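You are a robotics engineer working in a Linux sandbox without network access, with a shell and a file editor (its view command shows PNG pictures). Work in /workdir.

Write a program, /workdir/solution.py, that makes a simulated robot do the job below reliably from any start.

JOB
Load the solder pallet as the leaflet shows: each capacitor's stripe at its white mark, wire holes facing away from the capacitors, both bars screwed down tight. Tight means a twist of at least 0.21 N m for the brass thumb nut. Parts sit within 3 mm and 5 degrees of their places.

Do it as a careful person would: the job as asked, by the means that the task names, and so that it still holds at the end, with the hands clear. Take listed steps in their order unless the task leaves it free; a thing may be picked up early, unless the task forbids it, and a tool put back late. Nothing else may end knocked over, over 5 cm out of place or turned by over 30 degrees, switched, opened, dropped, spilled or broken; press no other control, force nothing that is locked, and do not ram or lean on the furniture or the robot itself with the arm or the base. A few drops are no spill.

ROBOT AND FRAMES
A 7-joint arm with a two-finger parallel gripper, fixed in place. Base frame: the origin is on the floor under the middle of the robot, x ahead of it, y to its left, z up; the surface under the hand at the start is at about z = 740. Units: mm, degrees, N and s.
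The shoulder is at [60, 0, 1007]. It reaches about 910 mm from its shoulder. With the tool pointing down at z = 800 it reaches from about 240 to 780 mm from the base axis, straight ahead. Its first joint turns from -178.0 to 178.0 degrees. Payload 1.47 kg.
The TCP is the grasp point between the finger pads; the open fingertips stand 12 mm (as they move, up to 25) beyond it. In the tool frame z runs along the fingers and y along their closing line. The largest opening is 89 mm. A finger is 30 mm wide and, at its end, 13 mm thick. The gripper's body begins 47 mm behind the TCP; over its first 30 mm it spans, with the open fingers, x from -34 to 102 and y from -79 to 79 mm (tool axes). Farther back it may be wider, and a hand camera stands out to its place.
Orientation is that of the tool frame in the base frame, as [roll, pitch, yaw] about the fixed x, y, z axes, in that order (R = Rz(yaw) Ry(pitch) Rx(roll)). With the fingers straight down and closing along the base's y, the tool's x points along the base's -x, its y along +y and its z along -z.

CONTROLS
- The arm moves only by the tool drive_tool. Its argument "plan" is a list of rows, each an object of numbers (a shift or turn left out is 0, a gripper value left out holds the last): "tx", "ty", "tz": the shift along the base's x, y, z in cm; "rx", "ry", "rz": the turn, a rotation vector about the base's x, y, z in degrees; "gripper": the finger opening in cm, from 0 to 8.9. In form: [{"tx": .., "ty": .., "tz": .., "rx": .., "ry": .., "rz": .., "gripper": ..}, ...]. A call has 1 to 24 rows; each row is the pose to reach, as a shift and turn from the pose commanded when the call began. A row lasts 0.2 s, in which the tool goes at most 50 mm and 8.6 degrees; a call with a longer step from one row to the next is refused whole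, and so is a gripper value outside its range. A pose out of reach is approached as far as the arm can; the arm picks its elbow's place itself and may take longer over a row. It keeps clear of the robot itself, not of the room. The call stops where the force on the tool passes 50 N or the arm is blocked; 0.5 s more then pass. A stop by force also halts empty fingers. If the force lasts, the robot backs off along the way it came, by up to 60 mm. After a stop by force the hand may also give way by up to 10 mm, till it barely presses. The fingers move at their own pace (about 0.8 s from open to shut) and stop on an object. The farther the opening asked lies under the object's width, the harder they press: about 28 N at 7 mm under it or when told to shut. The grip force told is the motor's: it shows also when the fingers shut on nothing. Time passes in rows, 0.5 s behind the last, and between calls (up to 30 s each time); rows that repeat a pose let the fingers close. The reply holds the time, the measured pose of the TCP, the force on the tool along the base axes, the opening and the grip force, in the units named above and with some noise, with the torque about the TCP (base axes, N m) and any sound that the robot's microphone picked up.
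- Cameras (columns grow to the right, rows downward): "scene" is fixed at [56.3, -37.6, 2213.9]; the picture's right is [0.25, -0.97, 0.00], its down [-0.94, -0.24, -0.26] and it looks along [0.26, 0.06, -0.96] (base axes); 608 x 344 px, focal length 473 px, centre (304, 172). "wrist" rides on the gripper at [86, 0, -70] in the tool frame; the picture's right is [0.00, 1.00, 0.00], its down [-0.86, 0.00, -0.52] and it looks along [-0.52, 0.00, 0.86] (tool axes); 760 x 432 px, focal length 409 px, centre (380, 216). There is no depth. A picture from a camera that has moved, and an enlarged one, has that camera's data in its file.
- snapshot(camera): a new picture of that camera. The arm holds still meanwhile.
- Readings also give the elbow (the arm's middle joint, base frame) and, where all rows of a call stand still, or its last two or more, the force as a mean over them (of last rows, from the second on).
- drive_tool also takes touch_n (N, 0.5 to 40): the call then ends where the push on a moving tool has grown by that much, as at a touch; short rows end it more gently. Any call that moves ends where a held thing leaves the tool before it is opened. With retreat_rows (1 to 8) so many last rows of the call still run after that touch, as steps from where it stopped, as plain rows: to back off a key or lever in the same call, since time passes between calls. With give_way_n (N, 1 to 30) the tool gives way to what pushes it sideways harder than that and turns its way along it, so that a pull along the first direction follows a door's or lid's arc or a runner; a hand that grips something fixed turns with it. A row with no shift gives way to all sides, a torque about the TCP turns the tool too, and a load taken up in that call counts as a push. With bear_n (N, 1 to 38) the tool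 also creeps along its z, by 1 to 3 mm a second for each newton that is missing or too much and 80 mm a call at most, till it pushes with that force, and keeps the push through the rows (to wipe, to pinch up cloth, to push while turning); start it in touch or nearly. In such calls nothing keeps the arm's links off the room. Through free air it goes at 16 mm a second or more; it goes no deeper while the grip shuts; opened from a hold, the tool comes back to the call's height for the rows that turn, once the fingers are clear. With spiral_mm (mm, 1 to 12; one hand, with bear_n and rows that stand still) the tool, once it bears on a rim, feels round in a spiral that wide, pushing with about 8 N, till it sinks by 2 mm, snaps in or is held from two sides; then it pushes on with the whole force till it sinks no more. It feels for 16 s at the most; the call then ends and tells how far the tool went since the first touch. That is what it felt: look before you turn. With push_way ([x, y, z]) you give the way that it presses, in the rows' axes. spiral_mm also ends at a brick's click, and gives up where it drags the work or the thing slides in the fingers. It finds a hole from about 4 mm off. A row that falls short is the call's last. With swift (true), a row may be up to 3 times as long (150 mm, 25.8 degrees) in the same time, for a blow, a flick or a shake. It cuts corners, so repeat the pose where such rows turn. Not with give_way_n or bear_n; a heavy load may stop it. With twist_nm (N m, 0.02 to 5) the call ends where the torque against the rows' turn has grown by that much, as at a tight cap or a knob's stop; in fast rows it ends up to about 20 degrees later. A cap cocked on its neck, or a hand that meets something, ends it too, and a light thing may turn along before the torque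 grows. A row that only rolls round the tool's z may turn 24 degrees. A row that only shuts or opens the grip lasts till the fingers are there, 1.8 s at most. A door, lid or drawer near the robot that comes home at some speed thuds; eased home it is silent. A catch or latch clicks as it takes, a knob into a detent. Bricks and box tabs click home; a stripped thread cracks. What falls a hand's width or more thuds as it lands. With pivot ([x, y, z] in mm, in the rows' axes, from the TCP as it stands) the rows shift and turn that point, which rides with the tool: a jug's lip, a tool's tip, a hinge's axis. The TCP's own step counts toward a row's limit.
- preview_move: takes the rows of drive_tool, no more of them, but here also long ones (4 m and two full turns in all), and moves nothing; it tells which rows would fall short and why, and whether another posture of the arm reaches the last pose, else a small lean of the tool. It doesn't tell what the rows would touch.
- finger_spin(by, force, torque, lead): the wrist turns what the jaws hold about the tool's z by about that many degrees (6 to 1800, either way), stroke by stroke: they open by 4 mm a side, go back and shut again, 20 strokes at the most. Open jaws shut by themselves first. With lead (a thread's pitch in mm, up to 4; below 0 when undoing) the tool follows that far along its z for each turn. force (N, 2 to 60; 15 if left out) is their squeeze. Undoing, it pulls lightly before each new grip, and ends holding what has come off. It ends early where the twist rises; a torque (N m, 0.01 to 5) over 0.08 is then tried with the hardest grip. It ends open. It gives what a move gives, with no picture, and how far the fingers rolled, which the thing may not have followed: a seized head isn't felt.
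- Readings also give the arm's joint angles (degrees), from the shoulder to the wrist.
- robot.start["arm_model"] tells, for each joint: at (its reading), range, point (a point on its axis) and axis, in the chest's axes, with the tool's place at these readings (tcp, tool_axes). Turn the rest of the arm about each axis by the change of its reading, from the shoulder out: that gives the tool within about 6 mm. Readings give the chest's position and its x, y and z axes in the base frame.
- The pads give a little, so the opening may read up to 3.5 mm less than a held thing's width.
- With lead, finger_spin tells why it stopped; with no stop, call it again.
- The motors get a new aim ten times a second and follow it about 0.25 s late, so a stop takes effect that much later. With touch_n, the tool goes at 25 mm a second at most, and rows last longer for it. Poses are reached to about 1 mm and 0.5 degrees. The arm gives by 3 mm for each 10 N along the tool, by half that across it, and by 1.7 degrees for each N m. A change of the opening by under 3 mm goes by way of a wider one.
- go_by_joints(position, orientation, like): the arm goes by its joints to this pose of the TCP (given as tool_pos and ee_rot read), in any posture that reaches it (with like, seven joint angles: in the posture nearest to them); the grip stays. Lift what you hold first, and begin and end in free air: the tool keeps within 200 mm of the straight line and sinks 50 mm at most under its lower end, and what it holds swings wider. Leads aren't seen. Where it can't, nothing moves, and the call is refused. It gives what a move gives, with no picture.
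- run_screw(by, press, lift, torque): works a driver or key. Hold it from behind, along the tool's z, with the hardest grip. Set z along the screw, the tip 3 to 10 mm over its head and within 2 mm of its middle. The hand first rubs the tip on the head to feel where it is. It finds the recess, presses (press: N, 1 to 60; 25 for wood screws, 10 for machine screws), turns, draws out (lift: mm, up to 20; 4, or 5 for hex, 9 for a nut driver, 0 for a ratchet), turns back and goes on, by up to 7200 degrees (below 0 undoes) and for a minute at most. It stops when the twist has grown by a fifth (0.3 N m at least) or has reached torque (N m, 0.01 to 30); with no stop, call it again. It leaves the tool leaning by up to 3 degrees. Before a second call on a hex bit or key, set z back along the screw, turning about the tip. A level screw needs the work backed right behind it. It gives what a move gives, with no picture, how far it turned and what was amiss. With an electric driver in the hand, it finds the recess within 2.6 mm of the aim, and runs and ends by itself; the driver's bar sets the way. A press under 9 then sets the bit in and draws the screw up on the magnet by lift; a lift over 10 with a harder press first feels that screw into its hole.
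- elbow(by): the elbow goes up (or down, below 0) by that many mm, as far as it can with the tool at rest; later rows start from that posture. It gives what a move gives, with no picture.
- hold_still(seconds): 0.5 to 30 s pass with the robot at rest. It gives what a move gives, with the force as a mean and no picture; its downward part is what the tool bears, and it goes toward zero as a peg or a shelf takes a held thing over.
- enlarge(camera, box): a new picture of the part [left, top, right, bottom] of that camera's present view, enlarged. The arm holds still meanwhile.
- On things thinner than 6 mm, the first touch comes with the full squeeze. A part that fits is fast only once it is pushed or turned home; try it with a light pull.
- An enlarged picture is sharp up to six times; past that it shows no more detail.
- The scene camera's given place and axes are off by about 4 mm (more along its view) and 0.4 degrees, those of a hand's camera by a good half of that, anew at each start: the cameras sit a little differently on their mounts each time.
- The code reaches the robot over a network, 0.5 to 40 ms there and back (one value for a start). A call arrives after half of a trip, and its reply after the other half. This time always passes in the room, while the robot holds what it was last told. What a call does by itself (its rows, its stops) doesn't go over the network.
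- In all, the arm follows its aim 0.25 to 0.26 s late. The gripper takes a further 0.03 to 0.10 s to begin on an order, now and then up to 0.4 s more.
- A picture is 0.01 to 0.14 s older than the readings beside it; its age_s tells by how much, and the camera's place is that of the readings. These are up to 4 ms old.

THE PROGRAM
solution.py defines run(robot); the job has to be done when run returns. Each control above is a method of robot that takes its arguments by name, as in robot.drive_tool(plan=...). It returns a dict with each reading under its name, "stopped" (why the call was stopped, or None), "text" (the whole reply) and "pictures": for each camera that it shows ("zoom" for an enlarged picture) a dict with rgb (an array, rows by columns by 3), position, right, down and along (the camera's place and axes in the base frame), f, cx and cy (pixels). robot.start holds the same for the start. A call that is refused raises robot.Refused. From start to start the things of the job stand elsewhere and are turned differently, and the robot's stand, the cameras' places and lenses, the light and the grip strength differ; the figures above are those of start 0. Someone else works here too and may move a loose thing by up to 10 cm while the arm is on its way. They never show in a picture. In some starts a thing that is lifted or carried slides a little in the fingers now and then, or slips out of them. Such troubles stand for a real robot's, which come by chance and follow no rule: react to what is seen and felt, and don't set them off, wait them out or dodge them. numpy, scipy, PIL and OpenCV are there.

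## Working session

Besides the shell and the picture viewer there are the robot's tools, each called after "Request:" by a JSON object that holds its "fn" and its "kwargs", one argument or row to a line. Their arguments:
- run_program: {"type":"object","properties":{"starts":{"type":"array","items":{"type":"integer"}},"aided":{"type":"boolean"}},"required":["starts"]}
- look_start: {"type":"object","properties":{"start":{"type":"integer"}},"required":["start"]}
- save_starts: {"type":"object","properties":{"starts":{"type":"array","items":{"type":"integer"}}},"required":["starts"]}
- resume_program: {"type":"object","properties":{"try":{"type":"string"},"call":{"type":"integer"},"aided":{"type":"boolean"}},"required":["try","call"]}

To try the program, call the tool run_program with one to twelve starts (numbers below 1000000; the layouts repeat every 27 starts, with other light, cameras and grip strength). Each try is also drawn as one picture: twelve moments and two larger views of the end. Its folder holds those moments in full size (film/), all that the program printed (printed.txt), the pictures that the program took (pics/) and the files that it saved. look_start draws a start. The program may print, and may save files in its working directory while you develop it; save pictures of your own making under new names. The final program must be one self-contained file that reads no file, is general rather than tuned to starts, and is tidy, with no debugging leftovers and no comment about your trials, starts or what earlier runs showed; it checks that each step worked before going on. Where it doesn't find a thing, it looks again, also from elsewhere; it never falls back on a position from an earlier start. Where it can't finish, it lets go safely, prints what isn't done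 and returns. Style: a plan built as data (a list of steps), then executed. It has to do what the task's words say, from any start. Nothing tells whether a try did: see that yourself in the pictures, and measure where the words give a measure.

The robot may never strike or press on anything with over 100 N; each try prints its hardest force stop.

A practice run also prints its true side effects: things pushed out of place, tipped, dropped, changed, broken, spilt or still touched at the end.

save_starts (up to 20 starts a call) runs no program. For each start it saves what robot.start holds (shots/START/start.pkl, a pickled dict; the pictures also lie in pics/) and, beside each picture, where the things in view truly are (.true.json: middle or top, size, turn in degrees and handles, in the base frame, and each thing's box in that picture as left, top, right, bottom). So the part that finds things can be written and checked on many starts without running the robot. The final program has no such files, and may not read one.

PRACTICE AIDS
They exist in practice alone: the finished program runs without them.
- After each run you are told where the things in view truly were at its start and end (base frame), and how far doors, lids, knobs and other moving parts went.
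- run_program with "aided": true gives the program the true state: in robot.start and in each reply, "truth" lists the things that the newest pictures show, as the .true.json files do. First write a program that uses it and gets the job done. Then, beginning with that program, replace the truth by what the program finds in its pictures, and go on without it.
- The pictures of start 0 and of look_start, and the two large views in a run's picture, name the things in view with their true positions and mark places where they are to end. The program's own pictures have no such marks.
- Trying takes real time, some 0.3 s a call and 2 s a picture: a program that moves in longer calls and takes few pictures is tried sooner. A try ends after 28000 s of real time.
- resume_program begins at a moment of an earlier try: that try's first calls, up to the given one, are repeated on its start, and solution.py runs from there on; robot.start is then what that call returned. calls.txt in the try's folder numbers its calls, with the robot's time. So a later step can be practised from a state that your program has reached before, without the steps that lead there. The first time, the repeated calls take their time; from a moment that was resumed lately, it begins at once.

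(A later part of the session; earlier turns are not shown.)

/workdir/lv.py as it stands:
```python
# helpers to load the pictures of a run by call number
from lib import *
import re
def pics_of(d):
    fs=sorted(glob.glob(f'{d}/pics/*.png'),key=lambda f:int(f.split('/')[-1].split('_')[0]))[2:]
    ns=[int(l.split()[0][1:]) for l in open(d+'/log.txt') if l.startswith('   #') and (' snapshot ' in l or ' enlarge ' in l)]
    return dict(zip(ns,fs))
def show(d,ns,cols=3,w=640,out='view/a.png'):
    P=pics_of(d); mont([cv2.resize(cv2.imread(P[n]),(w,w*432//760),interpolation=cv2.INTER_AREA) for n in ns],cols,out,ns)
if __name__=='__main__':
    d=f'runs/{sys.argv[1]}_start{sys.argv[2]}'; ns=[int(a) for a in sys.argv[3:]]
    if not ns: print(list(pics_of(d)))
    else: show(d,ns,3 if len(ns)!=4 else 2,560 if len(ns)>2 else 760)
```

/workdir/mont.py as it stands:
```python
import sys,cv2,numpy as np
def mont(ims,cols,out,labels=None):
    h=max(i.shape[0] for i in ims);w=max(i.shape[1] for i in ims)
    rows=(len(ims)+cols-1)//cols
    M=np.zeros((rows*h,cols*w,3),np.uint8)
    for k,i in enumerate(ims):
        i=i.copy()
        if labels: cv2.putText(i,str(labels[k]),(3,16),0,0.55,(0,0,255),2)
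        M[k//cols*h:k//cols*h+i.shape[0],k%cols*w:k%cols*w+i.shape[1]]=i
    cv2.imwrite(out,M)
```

```bash
cd /workdir; export OMP_NUM_THREADS=1 OPENBLAS_NUM_THREADS=1; sed -n 1686,1765p runs/042_start262/log.txt | grep -v "drive_tool" | cut -c1-150; sed -n 1,40p src/17_colour.py; grep -n "def clear_of" -A14 src/20_vision.py
```

```text
FORCED DROP thumb nut 18 [449.86  16.36 818.  ]
TROUBLE dropped on purpose
  seek thumb nut 2 [537.38  42.96 880.  ]
   #1107 None snapshot 0  (514.9 73.8 965.3 | -54.7 lean 31.2) gap 89.00 F None q [0]   
   #1110 2148.10 go_by_joints 0 {'position': [474.5796293168995, 67.25868684015649, 1020.0], 'like': [9.21500677337901, -11.146137423634173, -0.0, 120
   #1112 None snapshot 0  (521.3 9.5 965.4 | 65.2 lean 31.5) gap 89.00 F None q [0]   
  follow True 0.73 [ 0.23 -0.07] -0.01
  FOLLOW 0.73 (array([ 0.24252951, -0.07001158]), np.float64(-0.013140064086661334))
  blob thumb nut [412.  70.] 0.22 (399.6 67.8 764.7 | 89.4 lean 90.0)
  blob thumb nut [413. 140.] 0.26 (429.5 144.2 764.7 | -74.7 lean 90.0)
  blob thumb nut [413.  67.] 0.22 (399.6 67.3 764.7 | 91.2 lean 90.0)
  blob thumb nut [409. 149.] 0.24 (429.4 137.9 764.7 | -73.2 lean 90.0)
  blob thumb nut [412.  70.] 0.22 (399.6 67.8 764.7 | 89.4 lean 90.0)
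  blob thumb nut [413. 140.] 0.26 (429.5 144.2 764.7 | -74.7 lean 90.0)
   #1114 None enlarge 0  (429.1 151.5 856.7 | 51.3 lean 0.1) gap 60.00 F None q [0]   
  examine thumb nut 0.12 (418.9 141.9 764.7 | -78.6 lean 90.0) free 0.01 (418.6 143.8 764.0 | -78.2 lean 89.7) rival 0.07
   #1116 None enlarge 0  (430.2 134.3 857.9 | -38.4 lean 0.2) gap 88.70 F None q [0]   
   #1119 None enlarge 0  (410.6 149.1 856.6 | 141.1 lean 0.0) gap 88.70 F None q [0]   
  study thumb nut 0.11 (420.1 145.8 764.7 | -101.8 lean 90.0) free 0.17 (397.8 143.2 749.6 | 87.7 lean 66.8)
  blob thumb nut [412.  70.] 0.22 (399.6 67.8 764.7 | 89.4 lean 90.0)
  blob thumb nut [413. 140.] 0.26 (429.5 144.2 764.7 | -74.7 lean 90.0)
   #1121 None enlarge 0  (411.4 150.5 856.6 | 141.6 lean 0.0) gap 59.90 F None q [0]   
  examine thumb nut 0.16 (398.9 142.4 764.7 | -84.5 lean 90.0) free 0.00 (398.8 142.6 764.9 | -85.1 lean 90.0) rival 0.10
   #1124 None enlarge 0  (412.7 131.4 857.2 | -128.4 lean 0.2) gap 88.90 F None q [0]   
   #1127 None enlarge 0  (428.2 151.7 857.3 | 51.5 lean 0.1) gap 88.90 F None q [0]   
  study thumb nut 0.14 (419.7 144.3 764.7 | -76.8 lean 90.0) free 0.21 (422.7 136.6 756.9 | -91.6 lean 62.7)
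  seek thumb nut 2 [ 680.    0. 1007.]
   #1129 None snapshot 0  (661.6 32.0 965.6 | -60.2 lean 31.4) gap 88.90 F None q [0]   
   #1131 None snapshot 0  (661.5 -31.6 965.5 | 60.1 lean 31.0) gap 88.90 F None q [0]   
  follow True 0.76 [ 0.47 -0.29] -0.02
  blob thumb nut [417.  75.] 0.12 (424.8 88.2 769.3 | -0.0 lean 0.0)
  blob thumb nut [412. 122.] 0.15 (429.4 107.9 751.0 | -0.0 lean 0.0)
  blob thumb nut [417.  75.] 0.12 (424.8 88.2 769.3 | -0.0 lean 0.0)
  blob thumb nut [412. 122.] 0.15 (429.4 107.9 751.0 | -0.0 lean 0.0)
   #1133 None enlarge 0  (437.4 116.8 851.1 | 46.5 lean 0.3) gap 60.10 F None q [0]   
  examine thumb nut 0.11 (423.0 111.4 751.0 | -0.0 lean 0.0) free 0.00 (422.8 111.3 751.1 | -0.0 lean 2.4) rival 0.11
   #1135 None enlarge 0  (421.1 116.1 853.1 | 136.0 lean 0.1) gap 88.70 F None q [0]   
   #1138 None enlarge 0  (438.6 99.8 852.9 | -43.6 lean 0.2) gap 88.70 F None q [0]   
  study thumb nut 0.10 (418.4 93.0 769.3 | 0.0 lean 0.0) free 0.26 (425.5 88.0 757.0 | -90.3 lean 59.0)
  blob thumb nut [417.  75.] 0.12 (424.8 88.2 769.3 | -0.0 lean 0.0)
  blob thumb nut [412. 122.] 0.15 (429.4 107.9 751.0 | -0.0 lean 0.0)
   #1140 None enlarge 0  (437.8 99.2 852.4 | -43.6 lean 0.2) gap 59.90 F None q [0]   
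  examine thumb nut 0.06 (424.0 103.4 751.0 | -0.0 lean 0.0) free 0.00 (423.7 103.9 751.3 | 0.0 lean 2.0) rival 0.05
   #1142 None enlarge 0  (438.3 116.6 852.4 | 46.1 lean 0.2) gap 88.70 F None q [0]   
   #1145 None enlarge 0  (420.3 99.3 852.6 | -133.6 lean 0.1) gap 88.70 F None q [0]   
  study thumb nut 0.08 (418.4 107.6 769.3 | -0.0 lean 0.0) free 0.20 (419.4 100.4 756.5 | -90.0 lean 64.4)
  seek thumb nut 2 [ 331.89  126.79 1007.  ]
   #1146 2261.80 elbow 0 {'by': 300} (420.3 99.3 852.6 | -133.6 lean 0.1) gap 88.70 F [-0.1, 0.0, 0.0] q [-21 -10  37 146   9  42 142]   
   #1148 None snapshot 0  (303.3 147.6 965.0 | -35.1 lean 31.2) gap 88.70 F None q [0]   
   #1149 2267.60 elbow 0 {'by': 300} (303.2 147.6 965.2 | -35.1 lean 31.2) gap 88.70 F [0.8, -0.2, -1.1] q [ 52 -42   2 157 -32  68 102]   


# ---------------------------------------------------------------- pictures and matching

# Hue, saturation and brightness of each colour, as (none, full, full, none); the pallet's brightness is 1.
ANY = (-999, -998, 998, 999)
COLOURS = {
    "grey": (ANY, (-2, -1, 0.25, 0.35), (0.5, 0.7, 1.4, 1.7)),
    "pale": (ANY, (-2, -1, 0.17, 0.25), (0.9, 1.25, 98, 99)),
    "metal": (ANY, (-2, -1, 0.17, 0.25), (0.5, 0.8, 98, 99)),
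    "plain": (ANY, (-2, -1, 0.22, 0.33), ANY),
    "dark": (ANY, ANY, (-2, -1, 0.7, 1.0)),
    "black": (ANY, (-2, -1, 0.22, 0.35), (-2, -1, 0.75, 1.15)),
    "red": ((-25, -12, 12, 20), (0.3, 0.5, 2, 3), (0.3, 0.5, 98, 99)),
    "maroon": ((-45, -25, 22, 36), (0.07, 0.17, 0.6, 0.75), (-2, -1, 1.2, 1.7)),
    "orange": ((10, 17, 31, 37), (0.35, 0.5, 2, 3), (0.5, 0.9, 98, 99)),
    "yellow": ((26, 34, 62, 75), (0.3, 0.5, 2, 3), ANY),
    "lime": ((85, 100, 136, 144), (0.24, 0.35, 2, 3), ANY),
    "lit lime": ((85, 100, 136, 144), (0.24, 0.35, 2, 3), (0.8, 1.25, 98, 99)),
    "green": ((85, 100, 160, 180), (0.1, 0.28, 2, 3), ANY),
    "mat": ((178, 188, 210, 218), (0.11, 0.17, 0.36, 0.46), (0.5, 0.7, 98, 99)),
    "blue": ((206, 214, 240, 260), (0.17, 0.36, 2, 3), ANY),
}


def likeness(rgb, colour, grey):
    """How much each pixel looks like a colour, 0 to 1; grey is the pallet's colour in this light."""
    balanced = (rgb * np.array([1.04, 1.0, 0.88]) / grey).astype(np.float32)
    hsv = cv2.cvtColor(balanced.reshape(1, -1, 3), cv2.COLOR_RGB2HSV).reshape(rgb.shape)
    hsv[..., 0] = (hsv[..., 0] + 60) % 360 - 60
    return np.prod([np.interp(hsv[..., i], bounds, (0, 1, 1, 0)) for i, bounds in enumerate(COLOURS[colour])],
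                   axis=0, dtype=np.float32)
52:    def clear_of(self, others):
53-        """A mask of the picture without the fingers and the other things."""
54-        mask = np.ones(self.rgb.shape[:2], np.float32)
55-        for shape, pose in [(self.fingers, self.tool), *others]:
56-            for solid in (solid for solid in shape.solids if solid[:, 2].max() > shape.deck):
57-                pixels = self.project(carry(pose, solid)).clip(-2e4, 2e4)
58-                cv2.fillConvexPoly(mask, cv2.convexHull(np.rint(pixels).astype(np.int32)), 0)
59-        return cv2.erode(mask, np.ones((3, 3)))
60-
61-    def colours_at(self, pixels):
62-        pixels = np.asarray(pixels, np.float32)
63-        flat = pixels.reshape(len(pixels), -1, 2)
64-        values = cv2.remap(self.rgb, flat, None, cv2.INTER_LINEAR, borderMode=cv2.BORDER_REPLICATE)
65-        return values.reshape(*pixels.shape[:-1], 3)
66-
```

```bash
cd /workdir; export OMP_NUM_THREADS=1 OPENBLAS_NUM_THREADS=1; python lv.py 042 262 1107 1112 1131 1148
```

```text
(no output)
```

View /workdir/view/a.png

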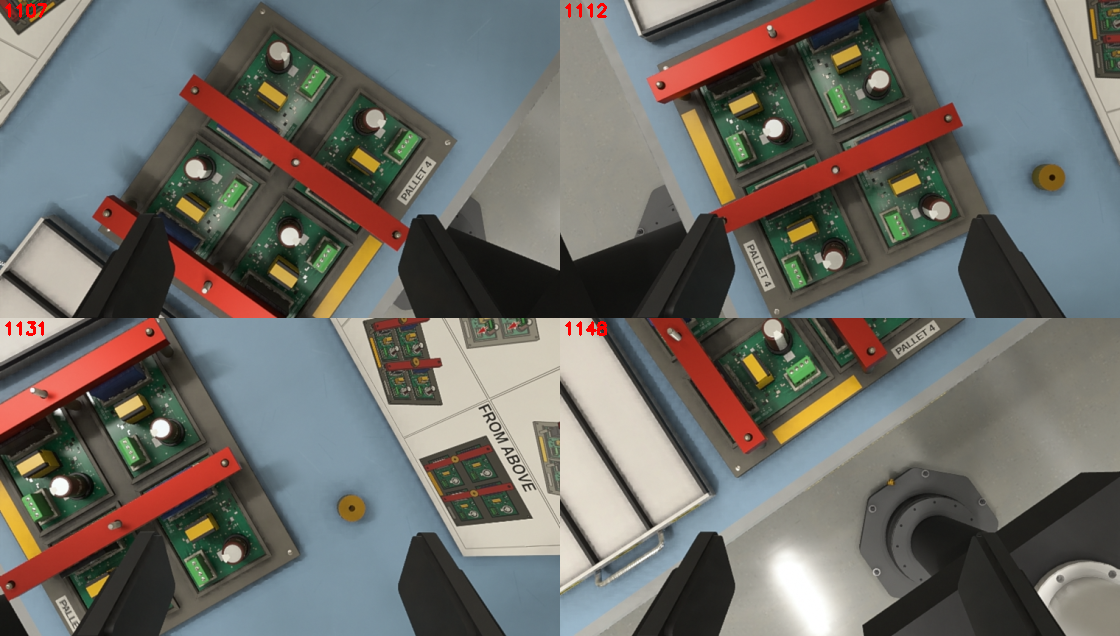

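```bash
cd /workdir; export OMP_NUM_THREADS=1 OPENBLAS_NUM_THREADS=1; python - <<'E'
from lv import *
P=pics_of('runs/042_start262'); im=cv2.imread(P[1148]); x,y=int((890-560)*760/560),int((482-318)*760/560)
cv2.imwrite('view/a.png',cv2.resize(im[y-30:y+30,x-40:x+40],None,fx=6,fy=6,interpolation=cv2.INTER_CUBIC))
E
grep -n "DROP\|STEP\|FAILED" runs/042_start254/log.txt | tail -5; grep -n "DROP\|STEP\|FAILED" runs/042_start253/log.txt | tail -5; grep -n "DROP\|STEP\|FAILED" runs/042_start259/log.txt | tail -5; cat t60.py; cat t61.py
```

```text
239:STEP put a blue relay on the far right board cpu 39.95
302:STEP put a black relay on the near left board cpu 46.11
338:STEP put a black relay on the near right board cpu 47.72
354:FORCED DROP black relay 7 [379.93  30.3  804.  ]
2939:FAILED Traceback (most recent call last):
1002:STEP put a terminal block on the near left board cpu 139.85
1043:FORCED DROP terminal block 14 [497.44 161.4  804.  ]
1189:STEP put a terminal block on the near right board cpu 185.29
1211:FORCED DROP terminal block 15 [472.42 162.14 804.  ]
1831:FAILED Traceback (most recent call last):
1428:STEP put a thumb nut on the left stud cpu 310.48
1443:FORCED DROP thumb nut 18 [498.25 104.82 818.  ]
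1593:STEP screw down the nut on the left stud cpu 468.21
1609:STEP put a thumb nut on the right stud cpu 471.99
2313:FAILED Traceback (most recent call last):
# rebuild the state of 041/257 offline
from lib import *
import lib,pickle,os; lib.log=lambda *a:None
d='runs/041_start257'
fs=sorted(glob.glob(d+'/pics/*.png'),key=lambda f:int(f.split('/')[-1].split('_')[0]))[2:]
if not os.path.exists('c257.pkl'):
    P=[load(f) for f in fs[:11]]; p=P[0]; sc=Scene()
    p.grey=np.percentile(p.rgb.mean(2),35)*np.array([1.07,1.02,.91])
    sco,pose=sc.find_fixture(PALLET,[p],range(-99,-80,3))
    spots,colours=p.spots_of(PALLET,pose); g=np.median(p.colours_at(p.project(spots[colours=='grey'])),0)
    for q in P: q.grey=g
    m,pl,mi=calibrate(PALLET,pose,[q for q in P[1:] if len(q.edges_of(PALLET,pose)[0])>250]); print(brief(pl),np.round(mi,2))
    for q in P: q.camera=q.told@m
    sc.add_fixture(PALLET,pl); tray=sc.find_fixture(TRAY,P[1:7],range(-102,-77,6))[1]
    pickle.dump((m,pl,g,tray),open('c257.pkl','wb'))
m,pal,grey,tray=pickle.load(open('c257.pkl','rb'))
def pic(k,gap=88.5): return load(fs[k],m,gap,grey)
def scene(stage=11):
    sc=Scene(); sc.add_fixture(PALLET,pal); sc.add_fixture(TRAY,tray); sc.extend_mat([pic(k) for k in range(1,7)])
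    for n,(k,o) in enumerate(((BOARDS,(0,0,0)),(BLUE_RELAYS,(*RELAY_SEAT,BOARD)),(CAPACITORS,(*CAPACITOR_SEAT,BOARD)),(TERMINALS,(*TERMINAL_SEAT,BOARD)))):
        for i,(x,y) in enumerate(POCKETS):
            if 4*n+i<stage: t=Thing(BLACK_RELAYS if n==1 and i>1 else k,pal@shift(x,y,PLATE)@shift(*o),.8); t.place=True; sc.things.append(t)
    return sc
if __name__=='__main__':
    sc=scene(); sc.update([pic(78),pic(79)])
    th=[t for t in sc.of_kind(CAPACITORS) if not t.seated][0]; print(th.score,brief(th.pose))
    s,T=sc.study(th,[pic(k) for k in (80,81,82)]); th.pose=T; print(s,brief(T),th.middle,T[:3,2])
    old=sc.of_kind(CAPACITORS)[2]; print('seated score',score_of(old.kind.shape,old.pose,[pic(78),pic(79)],sc.bodies(old.middle,old)),[round(score_of(o.kind.shape,o.pose,[pic(78),pic(79)],sc.bodies(o.middle,o)),2) for o in sc.things])
    s2,T2=sc.study(old,[pic(k) for k in (81,82)]); print(s2,brief(T2),carry(T2,old.kind.shape.middle))
    pickle.dump((T,T2),open('p257.pkl','wb'))
    mont([draw(pic(k),[(th.kind.shape,T),(th.kind.shape,T2)]) for k in (80,81,82,83)],2,'view/a.png',[80,81,82,83])
    seat=pal@shift(*POCKETS[3],PLATE)@shift(*CAPACITOR_SEAT,BOARD); tool=tool_pose((450,0,900),0)
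    def tell(name,th):
        t=time.time(); mv=next(moves_for(sc,th,[seat],tool),None)
        print(name,mv and (round(mv.cost,1),mv.grasp.width,brief(th.pose@mv.grasp.entry),brief(mv.goal)),round(time.time()-t,1))
    th.pose=T@turn('z',bearing(T[2,:2])-90)
    tell('believed',th); old.pose=T2@turn('z',bearing(T2[2,:2])-90); tell('true',th); tell('other',old); sc.things.remove(old); tell('alone',th)
# Monte Carlo: parts dropped on the loaded pallet, rolled up against something; is there a way, with neighbours removed?
from t60 import *
from collections import Counter
from itertools import combinations
from copy import copy
rng=np.random.default_rng(int(sys.argv[1])); tool=tool_pose((450,0,900),0)
def under(sh,pose):
    V=carry(pose,sh.vertices); lo,hi=V.min(0),V.max(0)
    g=patch(*((lo+hi)/2)[:2],*(hi-lo)[:2],0,24,24); zs=np.linspace(lo[2]+.3,hi[2]-.3,14)
    ins=np.array([sh.contains(carry(inverse(pose),g+[0,0,z])) for z in zs]); ok=ins.any(0)
    return g[ok],zs[ins.argmax(0)][ok]-.3
def drop(sc,kind):
    H=sc.heights(); sh=kind.shape
    while True:
        rest=kind.rests[rng.integers(len(kind.rests))] if kind is not CAPACITORS or rng.random()<.3 else kind.rests[1]
        pose=resting(sh,rest,rng.uniform(0,360),carry(pal,(rng.uniform(-150,150),rng.uniform(-128,128),0)))
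        g,bottom=under(sh,pose); gap=bottom-heights_at(H,g); lift=-gap.min(); c=g[gap+lift<.6][:,:2]
        m=carry(pose,sh.middle)[:2]
        if lift>22 or len(c)<3 or np.linalg.norm(c-m,axis=1).min()>3: continue
        a=rng.uniform(0,6.28); d=np.array([np.cos(a),np.sin(a),0]); k=0
        while k<25 and abs((heights_at(H,g+(k+1)*d)-bottom).max()-lift)<.5: k+=1
        return shift(*(k*d+lift*UP))@pose
res=Counter(); base=scene(16); bad=[]
for n in range(int(sys.argv[2])):
    kind,stage=[(BLUE_RELAYS,4+rng.integers(4)),(CAPACITORS,8+rng.integers(4)),(TERMINALS,12+rng.integers(4)),(NUTS,16)][n%4]
    sc=copy(base); sc.things=base.things[:stage]
    if kind is NUTS: sc.things+=[Thing(BARS,pal@shift(x,0,POST),.9) for x in POST_ROWS]
    pose=drop(sc,kind)
    if not kind.period and lean_of(pose)>3: pose=pose@turn('z',bearing(pose[2,:2])-90)
    th=Thing(kind,pose,.8); sc.things=sc.things+[th]
    seat=pal@shift(*POCKETS[3],PLATE)@shift(*{'b':RELAY_SEAT,'c':CAPACITOR_SEAT,'t':TERMINAL_SEAT}[kind.name[0]],BOARD) if kind is not NUTS else pal@shift(30.9,0,61.6)
    seats=[seat@turn('z',a) for a in range(0,360,kind.period or 360)]
    def way(gone):
        s=copy(sc); s.things=[t for t in sc.things if t not in gone]; return next(moves_for(s,th,seats,tool),None)
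    near=[t for t in sc.things if t is not th and t.kind not in (BOARDS,BARS) and norm(t.middle-th.middle)<75 and not (kind is NUTS and 'relay' in t.kind.name)]
    r='ok' if way([]) else 'cleared' if near and way(near) else 'none'
    res[kind.name,r]+=1
    if r!='ok': print(kind.name,stage,r,len(near),carry(inverse(pal),th.middle).round(),np.round(pose[2,:3]),flush=True); bad.append((kind.name,stage,pose,r))
print(sorted(res.items())); pickle.dump(bad,open(f'bad{sys.argv[1]}.pkl','wb'))
```

View /workdir/view/a.png

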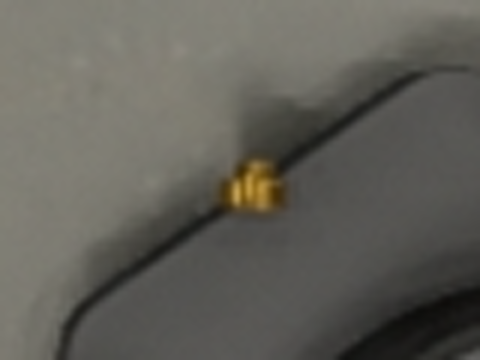

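```bash
cd /workdir; export OMP_NUM_THREADS=1 OPENBLAS_NUM_THREADS=1; sed -n 354,440p runs/042_start254/log.txt | grep -v "drive_tool" | cut -c1-170
```

```text
FORCED DROP black relay 7 [379.93  30.3  804.  ]
TROUBLE dropped on purpose
  seek black relay 2 [371.34 123.67 869.7 ]
   #232 None snapshot 0  (344.4 144.1 966.3 | -38.5 lean 31.2) gap 88.80 F None q [0]   
   #233 393.80 elbow 0 {'by': 300} (344.6 143.9 966.3 | -38.6 lean 31.2) gap 88.80 F [0.7, -0.4, 0.3] q [ 30 -36  15 154 -26  59  94]   
   #235 None snapshot 0  (364.6 87.7 965.2 | 81.6 lean 31.3) gap 88.80 F None q [0]   
  follow True 0.79 [-0.17  0.59] -0.03
  follow False 0.84 [-1.95  0.09] -0.00
  blob black relay [424.  50.] 0.42 (424.7 76.8 751.0 | 0.0 lean 0.0)
  blob black relay [415.  19.] 0.44 (398.4 5.5 751.0 | 7.7 lean 0.0)
  blob black relay [529.  99.] 0.43 (512.2 104.7 751.0 | 90.0 lean 0.0)
  blob black relay [320.  93.] 0.36 (340.4 80.8 775.8 | -88.3 lean 90.0)
  blob black relay [595. 153.] 0.22 (572.2 141.3 752.0 | 99.9 lean 0.0)
  blob black relay [368. 108.] 0.31 (373.1 104.7 751.0 | 90.1 lean 0.0)
  blob black relay [561. 152.] 0.19 (562.5 141.1 740.0 | 101.4 lean 0.0)
  blob black relay [332. -27.] 0.36 (343.7 -44.0 751.0 | 175.5 lean 0.0)
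  blob black relay [424. -27.] 0.33 (443.1 -10.7 766.8 | -13.9 lean 90.0)
  blob black relay [462. 295.] 0.16 (456.7 313.6 752.0 | -179.4 lean 0.0)
  blob black relay [322. -45.] 0.25 (306.2 -62.1 775.8 | 88.3 lean 90.0)
  blob black relay [332. 152.] 0.19 (332.6 146.5 764.8 | 179.1 lean 90.0)
   #236 417.50 elbow 0 {'by': 300} (365.2 87.4 965.5 | 81.7 lean 31.1) gap 88.80 F [-0.1, -0.2, 0.1] q [  6 -35  -9 153  30  61 -98]   
   #238 None enlarge 0  (398.3 20.0 856.2 | 91.2 lean 0.1) gap 59.60 F None q [0]   
  examine black relay 0.42 (397.4 12.5 780.6 | -180.0 lean 0.0) free 0.01 (397.4 12.9 780.7 | 179.9 lean 1.0) rival 0.40
   #240 None enlarge 0  (411.3 3.1 859.4 | 1.0 lean 0.1) gap 89.00 F None q [0]   
   #243 None enlarge 0  (387.2 -0.3 857.1 | -149.4 lean 0.1) gap 89.00 F None q [0]   
  study black relay 0.25 (397.4 12.5 751.0 | -0.2 lean 0.0) free 0.24 (367.1 -0.0 778.8 | 85.6 lean 53.6)
  blob black relay [424.  50.] 0.42 (424.7 76.8 751.0 | 0.0 lean 0.0)
  blob black relay [415.  19.] 0.44 (398.4 5.5 751.0 | 7.7 lean 0.0)
  blob black relay [529.  99.] 0.43 (512.2 104.7 751.0 | 90.0 lean 0.0)
  blob black relay [320.  93.] 0.36 (340.4 80.8 775.8 | -88.3 lean 90.0)
  blob black relay [595. 153.] 0.22 (572.2 141.3 752.0 | 99.9 lean 0.0)
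  blob black relay [368. 108.] 0.31 (373.1 104.7 751.0 | 90.1 lean 0.0)
  blob black relay [332. -27.] 0.36 (343.7 -44.0 751.0 | 175.5 lean 0.0)
  blob black relay [424. -27.] 0.33 (443.1 -10.7 766.8 | -13.9 lean 90.0)
   #244 455.30 elbow 0 {'by': 300} (387.2 -0.3 857.1 | -149.4 lean 0.1) gap 89.00 F [-0.3, -0.2, 0.2] q [-20 -19  21 155  10  43 142]   
   #246 None enlarge 0  (386.0 -1.0 857.3 | -149.0 lean 0.3) gap 59.40 F None q [0]   
  examine black relay 0.29 (406.5 10.0 751.0 | -2.1 lean 0.0) free 0.00 (406.9 9.5 750.9 | -2.4 lean 1.2) rival 0.26
   #248 None enlarge 0  (406.2 -4.3 858.3 | -59.0 lean 0.1) gap 88.90 F None q [0]   
   #251 None enlarge 0  (391.5 15.2 857.4 | 121.0 lean 0.3) gap 88.90 F None q [0]   
  study black relay 0.26 (406.0 10.0 780.6 | 179.7 lean 0.0) free 0.27 (400.4 11.5 754.9 | 0.8 lean 14.8)
  blob black relay [424.  50.] 0.42 (424.7 76.8 751.0 | 0.0 lean 0.0)
  blob black relay [415.  19.] 0.44 (398.4 5.5 751.0 | 7.7 lean 0.0)
  blob black relay [529.  99.] 0.43 (512.2 104.7 751.0 | 90.0 lean 0.0)
  blob black relay [320.  93.] 0.36 (340.4 80.8 775.8 | -88.3 lean 90.0)
  blob black relay [595. 153.] 0.22 (572.2 141.3 752.0 | 99.9 lean 0.0)
  blob black relay [368. 108.] 0.31 (373.1 104.7 751.0 | 90.1 lean 0.0)
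  blob black relay [332. -27.] 0.36 (343.7 -44.0 751.0 | 175.5 lean 0.0)
  blob black relay [424. -27.] 0.33 (443.1 -10.7 766.8 | -13.9 lean 90.0)
   #253 None enlarge 0  (392.3 16.2 858.1 | 121.0 lean 0.1) gap 59.60 F None q [0]   
  examine black relay 0.41 (400.3 11.2 751.0 | -2.3 lean 0.0) free 0.03 (398.9 13.1 752.2 | -1.6 lean 2.7) rival 0.39
   #256 None enlarge 0  (388.4 -0.7 858.3 | -149.2 lean 0.2) gap 88.70 F None q [0]   
   #259 None enlarge 0  (409.1 12.4 856.7 | 30.7 lean 0.4) gap 88.70 F None q [0]   
  study black relay 0.21 (398.1 13.5 780.6 | 87.4 lean 0.0) free 0.28 (392.2 20.1 775.8 | -123.3 lean 48.8)
  seek black relay 2 [ 331.89  126.79 1007.  ]
   #261 None snapshot 0  (301.4 146.9 965.5 | -34.9 lean 31.1) gap 88.70 F None q [0]   
   #262 539.90 elbow 0 {'by': 300} (301.3 147.2 965.7 | -34.9 lean 31.1) gap 88.70 F [0.5, -1.1, 0.2] q [ 40 -44  13 158 -25  64  95]   
   #264 None snapshot 0  (328.4 91.7 964.6 | 85.1 lean 31.2) gap 88.70 F None q [0]   
  follow True 0.78 [-0.07  0.27] 0.06
  follow False 0.86 [-0.95 -0.31] 0.02
  blob black relay [421.  49.] 0.37 (426.0 59.1 775.8 | -91.4 lean 90.0)
  blob black relay [423.  99.] 0.36 (429.6 104.9 775.8 | -90.1 lean 90.0)
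  blob black relay [234.  41.] 0.27 (230.1 69.2 740.0 | 5.8 lean 0.0)
  blob black relay [235.  48.] 0.31 (231.4 70.1 740.0 | 3.3 lean 0.0)
  blob black relay [461. 296.] 0.15 (468.1 296.3 781.6 | 79.1 lean 0.0)
  blob black relay [237. 130.] 0.37 (232.6 107.1 740.0 | 175.5 lean 0.0)
  blob black relay [318.  95.] 0.33 (318.0 95.6 751.0 | 179.8 lean 0.0)
  blob black relay [363. 108.] 0.28 (361.7 104.6 751.0 | 90.0 lean 0.0)
```

```bash
cd /workdir; export OMP_NUM_THREADS=1 OPENBLAS_NUM_THREADS=1; cat lib.py | head -50; sed -n 1211,1400p runs/042_start253/log.txt | grep -v "drive_tool\|blob\|elbow" | cut -c1-200 | head -90
```

```text
import numpy as np,cv2,json,glob,sys,time
__name__,_n='__offline__',__name__
for f in sorted(glob.glob('src/*.py')): exec(compile(open(f).read(),f,'exec'))
__name__=_n
from mont import mont
MOUNT=np.eye(4); MOUNT[:3,:3]=np.array([[0,1,0],[-.855,0,-.518],[-.518,0,.855]]).T; MOUNT[:3,3]=[85.5,0,-70]
def load(f,X=np.eye(4),gap=88.5,grey=None):
    d=json.load(open(f[:-4]+'.json')); d['rgb']=cv2.imread(f)[:,:,::-1]
    p=Picture(d,np.eye(4),gap); p.camera=p.told@X; p.name=f
    p.tool=p.told@inverse(MOUNT)
    if grey is not None: p.grey=grey
    return p
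def draw(p,items,k=1,crop=None,r=14):
    im=cv2.imread(p.name) if hasattr(p,'name') else p.rgb[:,:,::-1].astype(np.uint8)
    im=cv2.resize(im,None,fx=k,fy=k,interpolation=cv2.INTER_CUBIC); al=[np.zeros((0,2))]
    for sh,T in items:
        P,_=p.edges_of(sh,T); uv=(p.project(P)+.5)*k-.5; al.append(uv)
        for u,v in uv: cv2.circle(im,(int(u*16),int(v*16)),r,(255,0,255),-1,cv2.LINE_AA,4)
    if crop and len(np.vstack(al)):
        al=np.vstack(al); a=np.maximum(al.min(0)-crop,0).astype(int); b=(al.max(0)+crop).astype(int); im=im[a[1]:b[1],a[0]:b[0]]
    return im
def truth(s): return json.load(open(f'shots/{s%27}/pics/000_scene.true.json'))['things']
STARTS=(0,1,3,6,7,15,17,22,24,37,40,48)
def files(s,kind='wrist',run='009'): return sorted(glob.glob(f'runs/{run}_start{s}/pics/*{kind}.png'))
def agreement(*a): return edge_agreement(*a),colour_agreement(*a)
FORCED DROP terminal block 15 [472.42 162.14 804.  ]
TROUBLE dropped on purpose
  seek terminal block 4 [530.22 232.75 868.7 ]
   #821 None snapshot 0  (499.3 253.4 966.3 | -34.0 lean 31.2) gap 88.70 F None q [0]   
   #823 None snapshot 0  (528.4 195.0 964.1 | 86.6 lean 30.8) gap 88.70 F None q [0]   
  follow True 0.76 [0.35 0.02] -0.03
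  follow False 0.90 [1.51 0.09] 0.01
   #825 None enlarge 0  (480.2 174.6 855.9 | 81.2 lean 0.4) gap 59.90 F None q [0]   
  examine terminal block 0.59 (480.5 173.4 763.9 | 163.0 lean 90.0) free 0.15 (481.5 174.4 764.2 | -58.4 lean 86.9) rival 0.52
   #827 None enlarge 0  (486.8 159.6 855.7 | -9.0 lean 0.2) gap 88.90 F None q [0]   
   #830 None enlarge 0  (464.5 163.6 855.7 | 171.2 lean 0.2) gap 88.90 F None q [0]   
  study terminal block 0.52 (482.2 154.7 757.9 | 173.4 lean 90.0) free 0.85 (488.4 158.8 770.7 | -110.7 lean 40.9)
  sits the near right board [142.6  147.33  18.08] [ -27.89 -136.33   -1.47]
TROUBLE there is no way to take the terminal block
   #833 None snapshot 0  (454.3 183.6 965.0 | -39.1 lean 31.2) gap 88.90 F None q [0]   
   #835 None snapshot 0  (475.8 122.9 966.2 | 80.9 lean 31.0) gap 88.90 F None q [0]   
  follow True 0.74 [ 0.42 -0.16] -0.07
  FOLLOW 0.74 (array([ 0.4226026 , -0.16354946]), np.float64(-0.06927422774721924))
  follow False 0.91 [-0.2   0.07] 0.01
ROOM terminal block (488.4 158.8 770.7 | -110.7 lean 40.9) ['capacitor', 'terminal block', 'capacitor']
   #838 None enlarge 0  (505.1 159.6 859.9 | 78.5 lean 0.3) gap 60.10 F None q [0]   
  examine capacitor 0.71 (502.2 148.8 752.6 | -89.5 lean 0.0) free 0.00 (502.3 148.8 752.8 | -89.5 lean 0.3) rival 0.19
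  stripe 1.08 (502.2 148.8 752.6 | -88.7 lean 0.0)
  sits the far left board [ 1.31 -0.62  0.  ] [-0.    0.    1.34]
   #840 None enlarge 0  (459.3 162.5 855.2 | 80.4 lean 0.2) gap 60.10 F None q [0]   
  examine terminal block 0.82 (458.1 149.3 752.6 | -90.0 lean 0.0) free 0.03 (458.3 150.2 754.2 | -90.0 lean 0.4) rival 0.51
  sits the far left board [ 0.19 -0.18  0.  ] [0.   0.   0.12]
   #842 None enlarge 0  (388.1 26.0 859.3 | 92.0 lean 0.4) gap 60.10 F None q [0]   
  examine capacitor 0.76 (389.6 10.6 752.6 | -89.7 lean 0.0) free 0.01 (389.6 12.4 754.1 | -89.7 lean 1.7) rival 0.27
  stripe 1.06 (389.6 10.6 752.6 | -89.7 lean 0.0)
  sits the near right board [ 0.82 -0.91  0.  ] [0.   0.   0.25]
   #844 None enlarge 0  (483.6 171.4 853.7 | 80.8 lean 0.2) gap 60.10 F None q [0]   
  examine terminal block 0.91 (488.3 158.8 770.7 | -110.6 lean 40.9) free 0.00 (488.3 159.1 771.1 | -110.6 lean 40.7) rival 0.37
  sits the near right board [142.52 147.34  18.08] [ -27.75 -136.35   -1.42]
TROUBLE there is no way to take the terminal block
   #846 None snapshot 0  (455.0 182.6 967.0 | -39.0 lean 31.4) gap 88.80 F None q [0]   
   #848 None snapshot 0  (474.5 124.8 964.8 | 80.6 lean 31.2) gap 88.80 F None q [0]   
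  follow True 0.75 [ 0.54 -0.21] -0.07
  FOLLOW 0.75 (array([ 0.53696787, -0.21483763]), np.float64(-0.06808669407093165))
  follow False 0.91 [-0.13  0.05] -0.01
   #851 None enlarge 0  (484.3 172.2 855.8 | 80.9 lean 0.3) gap 60.10 F None q [0]   
  examine terminal block 0.91 (488.3 158.7 770.7 | -110.7 lean 40.9) free 0.01 (488.4 159.0 771.2 | -110.9 lean 41.1) rival 0.38
  sits the near right board [142.54 147.2   18.08] [ -27.85 -136.34   -1.45]
TROUBLE there is no way to take the terminal block
   #853 None snapshot 0  (453.7 183.0 965.5 | -39.4 lean 31.2) gap 88.90 F None q [0]   
   #855 None snapshot 0  (475.4 124.8 965.0 | 80.7 lean 31.0) gap 88.90 F None q [0]   
  follow True 0.75 [ 0.36 -0.4 ] -0.04
  FOLLOW 0.75 (array([ 0.36255199, -0.3982916 ]), np.float64(-0.04240017380690136))
  follow False 0.91 [-0.36 -0.16] 0.00
ROOM terminal block (488.3 158.7 770.7 | -110.7 lean 40.9) ['capacitor', 'terminal block', 'capacitor']
   #858 None enlarge 0  (505.8 160.8 859.8 | 79.0 lean 0.1) gap 60.20 F None q [0]   
  examine capacitor 0.71 (502.1 148.6 752.6 | -88.7 lean 0.0) free 0.01 (502.3 149.0 753.2 | -88.7 lean 0.3) rival 0.22
  stripe 1.06 (502.1 148.6 752.6 | -88.7 lean 0.0)
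  sits the far left board [ 1.17 -0.87  0.  ] [-0.    0.    1.34]
   #860 None enlarge 0  (460.2 161.6 855.5 | 80.4 lean 0.1) gap 60.20 F None q [0]   
  examine terminal block 0.82 (458.3 149.3 752.6 | -90.4 lean 0.0) free 0.02 (458.5 150.0 754.0 | -90.1 lean 0.5) rival 0.51
  sits the far left board [ 0.38 -0.18  0.  ] [-0.    0.   -0.28]
   #862 None enlarge 0  (388.5 23.0 858.5 | 91.6 lean 0.2) gap 60.20 F None q [0]   
  examine capacitor 0.75 (389.6 10.6 752.6 | -89.7 lean 0.0) free 0.01 (389.6 12.4 754.1 | -89.7 lean 1.7) rival 0.26
  stripe 1.09 (389.6 10.6 752.6 | -89.7 lean 0.0)
  sits the near right board [ 0.8  -0.91  0.  ] [0.   0.   0.25]
   #864 None enlarge 0  (481.7 171.6 856.7 | 81.0 lean 0.2) gap 60.20 F None q [0]   
  examine terminal block 0.91 (488.0 158.7 770.7 | -110.6 lean 40.9) free 0.01 (488.0 159.1 771.3 | -110.6 lean 41.1) rival 0.39
  sits the near right board [142.17 147.2   18.08] [ -27.74 -136.36   -1.41]
TROUBLE there is no way to take the terminal block
   #866 None snapshot 0  (455.2 184.4 964.5 | -39.6 lean 31.2) gap 88.90 F None q [0]   
   #868 None snapshot 0  (475.1 123.8 964.4 | 81.1 lean 31.2) gap 88.90 F None q [0]   
  follow True 0.75 [ 0.48 -0.28] -0.05
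  FOLLOW 0.75 (array([ 0.60600194, -0.28586799]), np.float64(-0.06966309793060604))
  follow False 0.91 [-0.13 -0.02] 0.00
   #871 None enlarge 0  (483.6 170.4 855.9 | 81.0 lean 0.2) gap 59.90 F None q [0]   
  examine terminal block 0.90 (488.3 158.6 770.7 | -110.8 lean 40.9) free 0.01 (488.3 158.9 771.3 | -110.8 lean 41.0) rival 0.39
  sits the near right board [142.47 147.08  18.08] [ -27.93 -136.32   -1.48]
TROUBLE there is no way to take the terminal block
   #874 None snapshot 0  (454.3 184.3 964.9 | -39.4 lean 31.1) gap 88.60 F None q [0]   
   #876 None snapshot 0  (475.9 124.8 964.3 | 80.6 lean 31.2) gap 88.60 F None q [0]   
  follow True 0.74 [ 0.45 -0.16] -0.06
  FOLLOW 0.74 (array([ 0.45411388, -0.16475208]), np.float64(-0.06145179826727629))
  follow False 0.91 [-0.32  0.07] 0.02
ROOM terminal block (488.3 158.6 770.7 | -110.8 lean 40.9) ['capacitor', 'terminal block', 'capacitor']
   #881 None enlarge 0  (503.7 159.8 861.0 | 78.4 lean 0.1) gap 60.00 F None q [0]   
  examine capacitor 0.72 (502.1 148.5 752.6 | -88.7 lean 0.0) free 0.00 (502.2 148.5 752.8 | -88.7 lean 0.4) rival 0.19
  stripe 1.08 (502.1 148.5 752.6 | -88.5 lean 0.0)
  sits the far left board [ 1.2 -0.9  0. ] [-0.    0.    1.59]
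   #883 None enlarge 0  (459.3 160.0 854.3 | 80.6 lean 0.1) gap 60.00 F None q [0]   
  examine terminal block 0.81 (458.3 149.1 752.6 | -90.4 lean 0.0) free 0.03 (458.6 150.0 754.5 | -90.0 lean 0.4) rival 0.52
  sits the far left board [ 0.4  -0.38  0.  ] [ 0.    0.   -0.31]
   #885 None enlarge 0  (390.8 27.0 859.2 | 92.1 lean 0.2) gap 60.00 F None q [0]   
  examine capacitor 0.76 (389.7 10.7 752.6 | -89.7 lean 0.0) free -0.00 (389.6 12.2 753.8 | -89.7 lean 1.2) rival 0.27
  stripe 1.09 (389.7 10.7 752.6 | -89.7 lean 0.0)
```

```bash
cd /workdir; export OMP_NUM_THREADS=1 OPENBLAS_NUM_THREADS=1; sed -n 1443,1720p runs/042_start259/log.txt | grep "study\|TROUBLE\|STEP\|ROOM\|ASIDE\|examine thumb" | cut -c1-200 | head -24; cat src/05_debug.py; sed -n 30,101p src/00_head.py | grep -A7 "def tool_pose\|def fingertip\|def lean_of\|def turned_about"; grep -n "class Kind" -A45 src/15_models.py; grep -n "class Shape" -A32 src/10_shapes.py
```

```text
TROUBLE dropped on purpose
  examine thumb nut 0.17 (518.2 101.1 751.0 | 0.0 lean 0.0) free 0.01 (518.5 100.8 750.9 | 0.0 lean 2.0) rival 0.00
  study thumb nut 0.38 (518.1 102.1 751.0 | -0.0 lean 0.0) free 0.76 (521.1 110.8 759.9 | -13.0 lean 53.7)
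TROUBLE there is no way to take the thumb nut
ROOM thumb nut (521.1 110.8 759.9 | -20.8 lean 53.7) ['bar', 'capacitor']
  examine thumb nut 0.00 (521.6 110.5 759.9 | -20.7 lean 53.7) free 0.00 (522.1 110.9 759.8 | -21.2 lean 55.2) rival 0.00
  study thumb nut 0.74 (521.0 110.7 759.9 | -20.6 lean 53.7) free 0.76 (521.1 110.8 760.2 | -20.6 lean 53.7)
TROUBLE there is no way to take the thumb nut
  examine thumb nut 0.00 (521.6 110.5 759.9 | -21.1 lean 53.7) free 0.00 (522.0 111.0 759.9 | -21.6 lean 55.5) rival 0.00
  study thumb nut 0.75 (521.0 110.9 759.9 | -20.6 lean 53.7) free 0.76 (521.1 110.8 760.0 | -20.7 lean 53.6)
TROUBLE there is no way to take the thumb nut
ROOM thumb nut (521.0 110.9 759.9 | -20.6 lean 53.7) ['bar', 'capacitor']
  examine thumb nut 0.00 (521.5 110.6 759.9 | -20.7 lean 53.7) free 0.00 (521.6 110.5 759.8 | -20.8 lean 53.3) rival 0.00
  study thumb nut 0.75 (521.1 110.9 759.9 | -20.7 lean 53.7) free 0.75 (521.2 110.8 759.9 | -20.7 lean 53.6)
TROUBLE there is no way to take the thumb nut
  examine thumb nut 0.82 (642.4 150.6 740.0 | 0.0 lean 0.0) free -0.00 (642.6 150.7 739.9 | -0.0 lean 0.9) rival 0.36
  examine thumb nut 0.83 (426.5 126.7 801.6 | -90.0 lean 0.0) free 0.01 (426.7 126.4 801.9 | -90.0 lean 0.9) rival 0.37
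STEP screw down the nut on the left stud cpu 468.21
STEP put a thumb nut on the right stud cpu 471.99
  examine thumb nut 0.24 (519.6 104.0 759.9 | -15.3 lean 53.7) free 0.02 (519.9 104.6 759.9 | -15.5 lean 56.3) rival 0.00
  study thumb nut 0.68 (521.0 110.8 759.9 | -20.8 lean 53.7) free 0.70 (521.0 110.6 759.8 | -20.9 lean 52.9)
TROUBLE there is no way to take the thumb nut
  examine thumb nut 0.00 (521.7 110.7 759.9 | -22.8 lean 53.7) free 0.00 (521.7 111.0 759.9 | -22.6 lean 54.6) rival 0.00
  study thumb nut 0.74 (521.2 110.7 759.9 | -20.8 lean 53.7) free 0.75 (521.1 110.6 759.7 | -20.8 lean 53.2)


import time as _time, pickle as _pickle  # debug
_log = open("log.txt", "w") if __name__ != "__offline__" else None  # debug
def log(*words):  # debug
    text = " ".join(np.array2string(np.round(w, 2), suppress_small=True, max_line_width=200) if isinstance(w, np.ndarray) else f"{w:.2f}" if isinstance(w, float) else str(w) for w in words)  # debug
    print(text, file=_log, flush=True)  # debug
def brief(pose):  # debug
    return "(%.1f %.1f %.1f | %.1f lean %.1f)" % (*pose[:3, 3], bearing(pose[:3, 0]), min(lean_of(pose), 180 - lean_of(pose)) if abs(lean_of(pose) - 90) > 25 and pose[2, 2] < 0 else lean_of(pose))  # debug
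_calls = [0]  # debug
def debug_call(arm, control, arguments, reply):  # debug
    _calls[0] += 1  # debug
    extra = {k: v for k, v in arguments.items() if k not in ("plan", "box", "camera")}  # debug
    text = reply.get("text", "")  # debug
    sound = [line for line in text.splitlines() if "sound" in line or "hear" in line]  # debug
    log("   #%d" % _calls[0], reply.get("clock"), control, len(arguments.get("plan", [])), extra or "", brief(arm.tool), "gap", arm.gap, "F", reply.get("force"), "q", np.round(reply.get("joint angles", [0])).astype(int), reply.get("stopped") or "", sound or "", text.replace("\n", "; ") if control in ("finger_spin", "go_by_joints", "preview_move") or "spiral_mm" in arguments else "")  # debug
def turned_about(pose, point, vector):
    return shift(*point) @ spin(vector) @ shift(*-np.asarray(point)) @ pose


def norm(vector):
    return float(np.linalg.norm(vector))


--
def lean_of(pose):
    """The angle between the pose's z axis and the vertical."""
    return float(np.degrees(np.arccos(np.clip(pose[2, 2], -1, 1))))


def fingertip(gap):
    """How far the fingertips stand beyond the TCP; they swing on 55 mm links."""
    return np.sqrt(55.0 ** 2 - ((gap - 18.0) / 2) ** 2) - 29.7

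19:class Shape:
20-    """A thing's edges, coloured spots and convex solids, in its own frame (origin under its middle).
21-
22-    Edge points lie step apart. Up to the height of its deck it is a floor that other things may lie on.
23-    """
24-
25-    def __init__(self, step, deck=0.0):
26-        self.step, self.deck = step, deck
27-        self.points, self.tangents = np.zeros((0, 3)), np.zeros((0, 3))
28-        self.spots, self.colours = np.zeros((0, 3)), np.zeros(0, str)
29-        self.markings, self.tubes, self.solids, self.vertices = [], [], [], np.zeros((0, 3))
30-        self.planes = np.zeros((0, 14, 4))
31-
32-    @property
33-    def middle(self):
34-        return (self.points.min(0) + self.points.max(0)) / 2
35-
36-    def line(self, a, b):
37-        a, b = np.asarray(a, float), np.asarray(b, float)
38-        count = int(norm(b - a) / self.step + 0.37) + 1
39-        self.points = np.vstack([self.points, a + np.outer((np.arange(count) + 0.5) / count, b - a)])
40-        self.tangents = np.vstack([self.tangents, np.tile(unit(b - a), (count, 1))])
41-
42-    def outline(self, points):
43-        for a, b in zip(points, np.roll(points, -1, 0)):
44-            self.line(a, b)
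45-
46-    def markings_on(self, facing, outlines):
47-        """Outlines on a face; they count only while that face is seen fairly from the front."""
48-        start = len(self.points)
49-        for points in outlines:
50-            self.outline(points)
51-        self.markings.append((slice(start, len(self.points)), facing))
```

```bash
cd /workdir; export OMP_NUM_THREADS=1 OPENBLAS_NUM_THREADS=1; grep -n "def tool_pose" -A8 src/*.py; grep -n "Kind\b" src/15_models.py | head -3; sed -n '/^Kind/,$p' src/15_models.py | head -50; sed -n 52,100p src/10_shapes.py
```

```text
src/30_arm.py:5:def tool_pose(position, heading, swing=(0, 0, 0)):
src/30_arm.py-6-    """The tool pointing down with its camera's side towards heading, then swung by a rotation vector."""
src/30_arm.py-7-    return shift(*position) @ spin(swing) @ turn("z", heading) @ turn("x", 180)
src/30_arm.py-8-
src/30_arm.py-9-
src/30_arm.py-10-def heading_and_swing(pose):
src/30_arm.py-11-    swing = unit(np.cross(-UP, pose[:3, 2])) * (180 - lean_of(pose))
src/30_arm.py-12-    return bearing((spin(-swing) @ pose)[:3, 0]), swing
src/30_arm.py-13-
159:Kind = namedtuple("Kind", "name shape count colour blob period rests grips middle likes", defaults=[()])
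164:    return Kind(f"{colour} relay", relay_shape(colour), count, colour, 16, 180,
169:BOARDS = Kind("board", board_shape(), 4, "green", 36, 360, [UPRIGHT], [(90, 26.2), (0, 18)], (3, 0, 13))
Kind = namedtuple("Kind", "name shape count colour blob period rests grips middle likes", defaults=[()])
UPRIGHT, OVERTURNED = np.eye(4), turn("x", 180)


def relay_kind(colour, count):
    return Kind(f"{colour} relay", relay_shape(colour), count, colour, 16, 180,
                [UPRIGHT, turn("y", 90), turn("x", 90), OVERTURNED], [(0, 32), (90, 50), (None, 30)], (0, 0, 14),
                [turn("y", angle) for angle in (90, 180, 270)])


BOARDS = Kind("board", board_shape(), 4, "green", 36, 360, [UPRIGHT], [(90, 26.2), (0, 18)], (3, 0, 13))
BLUE_RELAYS, BLACK_RELAYS, SPARE_RELAYS = relay_kind("blue", 2), relay_kind("black", 2), relay_kind("orange", 1)
CAPACITORS = Kind("capacitor", capacitor_shape(), 4, "maroon", 10, 0, [UPRIGHT, turn("x", 90), OVERTURNED],
                  [*((angle, 22) for angle in range(0, 180, 15)), (None, 30)], (0, 0, 15), [OVERTURNED])
TERMINALS = Kind("terminal block", terminal_shape(), 4, "lit lime", 8, 360,
                 [UPRIGHT, turn("x", -90), turn("x", 90), turn("y", 90), turn("y", -90), OVERTURNED],
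                 [(0, 26), (90, 14), (None, 20)], (0, 0, 10), [turn(axis, 180) for axis in "xyz"])
BARS = Kind("bar", bar_shape(), 2, "red", 11, 180, [UPRIGHT, turn("y", 90)], [(0, 24), (None, 12)], (0, 0, 4.5))
NUTS = Kind("thumb nut", nut_shape(), 2, "yellow", 12, 0, [UPRIGHT, OVERTURNED, turn("x", 90)],
            [*((angle, 27.4) for angle in range(0, 180, 15)), (None, 18.3)], (0, 0, 9), [OVERTURNED])
KINDS = [BOARDS, BARS, SPARE_RELAYS, BLUE_RELAYS, NUTS, TERMINALS, BLACK_RELAYS, CAPACITORS]

    def ring(self, x, y, radius, z):
        points = circle(x, y, radius, z, max(10, int(2 * np.pi * radius / self.step)))
        self.points = np.vstack([self.points, points])
        self.tangents = np.vstack([self.tangents, unit(np.cross(UP, points - [x, y, z]))])

    def paint(self, colour, points):
        self.spots = np.vstack([self.spots, points])
        self.colours = np.concatenate([self.colours, [colour] * len(points)])

    def solid(self, near, far):
        """A prism between two like outlines: it hides what is behind it and is in the hand's way."""
        vertices = np.vstack([near, far])
        planes = np.unique(ConvexHull(vertices).equations.round(4), axis=0)
        self.planes = np.vstack([self.planes, [np.resize(planes, (14, 4))]])
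        self.vertices = np.vstack([self.vertices, vertices])
        self.solids.append(vertices)

    def prism(self, near, far):
        self.solid(near, far)
        self.outline(near)
        self.outline(far)
        for a, b in zip(near, far):
            self.line(a, b)

    def box(self, x, y, length, width, low, high, edges=True):
        (self.prism if edges else self.solid)(corners(x, y, length, width, low), corners(x, y, length, width, high))

    def tube(self, x, y, radius, low, high):
        self.tubes.append((x, y, radius, low, high))
        self.solid(circle(x, y, radius, low, 12), circle(x, y, radius, high, 12))

    def fence(self, x, y, length, width, wall, low, high, bevel):
        """A low wall round a rectangular seat of the given inner size."""
        self.outline(corners(x, y, length + 2 * wall, width + 2 * wall, high))
        self.outline(corners(x, y, length + 2 * wall, width + 2 * wall, low))
        self.outline(corners(x, y, length, width, high - bevel))
        self.outline(corners(x, y, length, width, low))
        for side in (-1, 1):
            self.box(x + side * (length + wall) / 2, y, wall, width + 2 * wall, low, high - bevel, False)
            self.box(x, y + side * (width + wall) / 2, length + 2 * wall, wall, low, high - bevel, False)

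    def edges_from(self, eye):
        """Edge points and their tangents, with the contours of round bodies as the eye sees them."""
        counted = np.ones(len(self.points), bool)
        for part, facing in self.markings:
            counted[part] = unit(eye - self.points[part.start]) @ facing > 0.25
        points, tangents = [self.points[counted]], [self.tangents[counted]]
        for x, y, radius, low, high in self.tubes:
```

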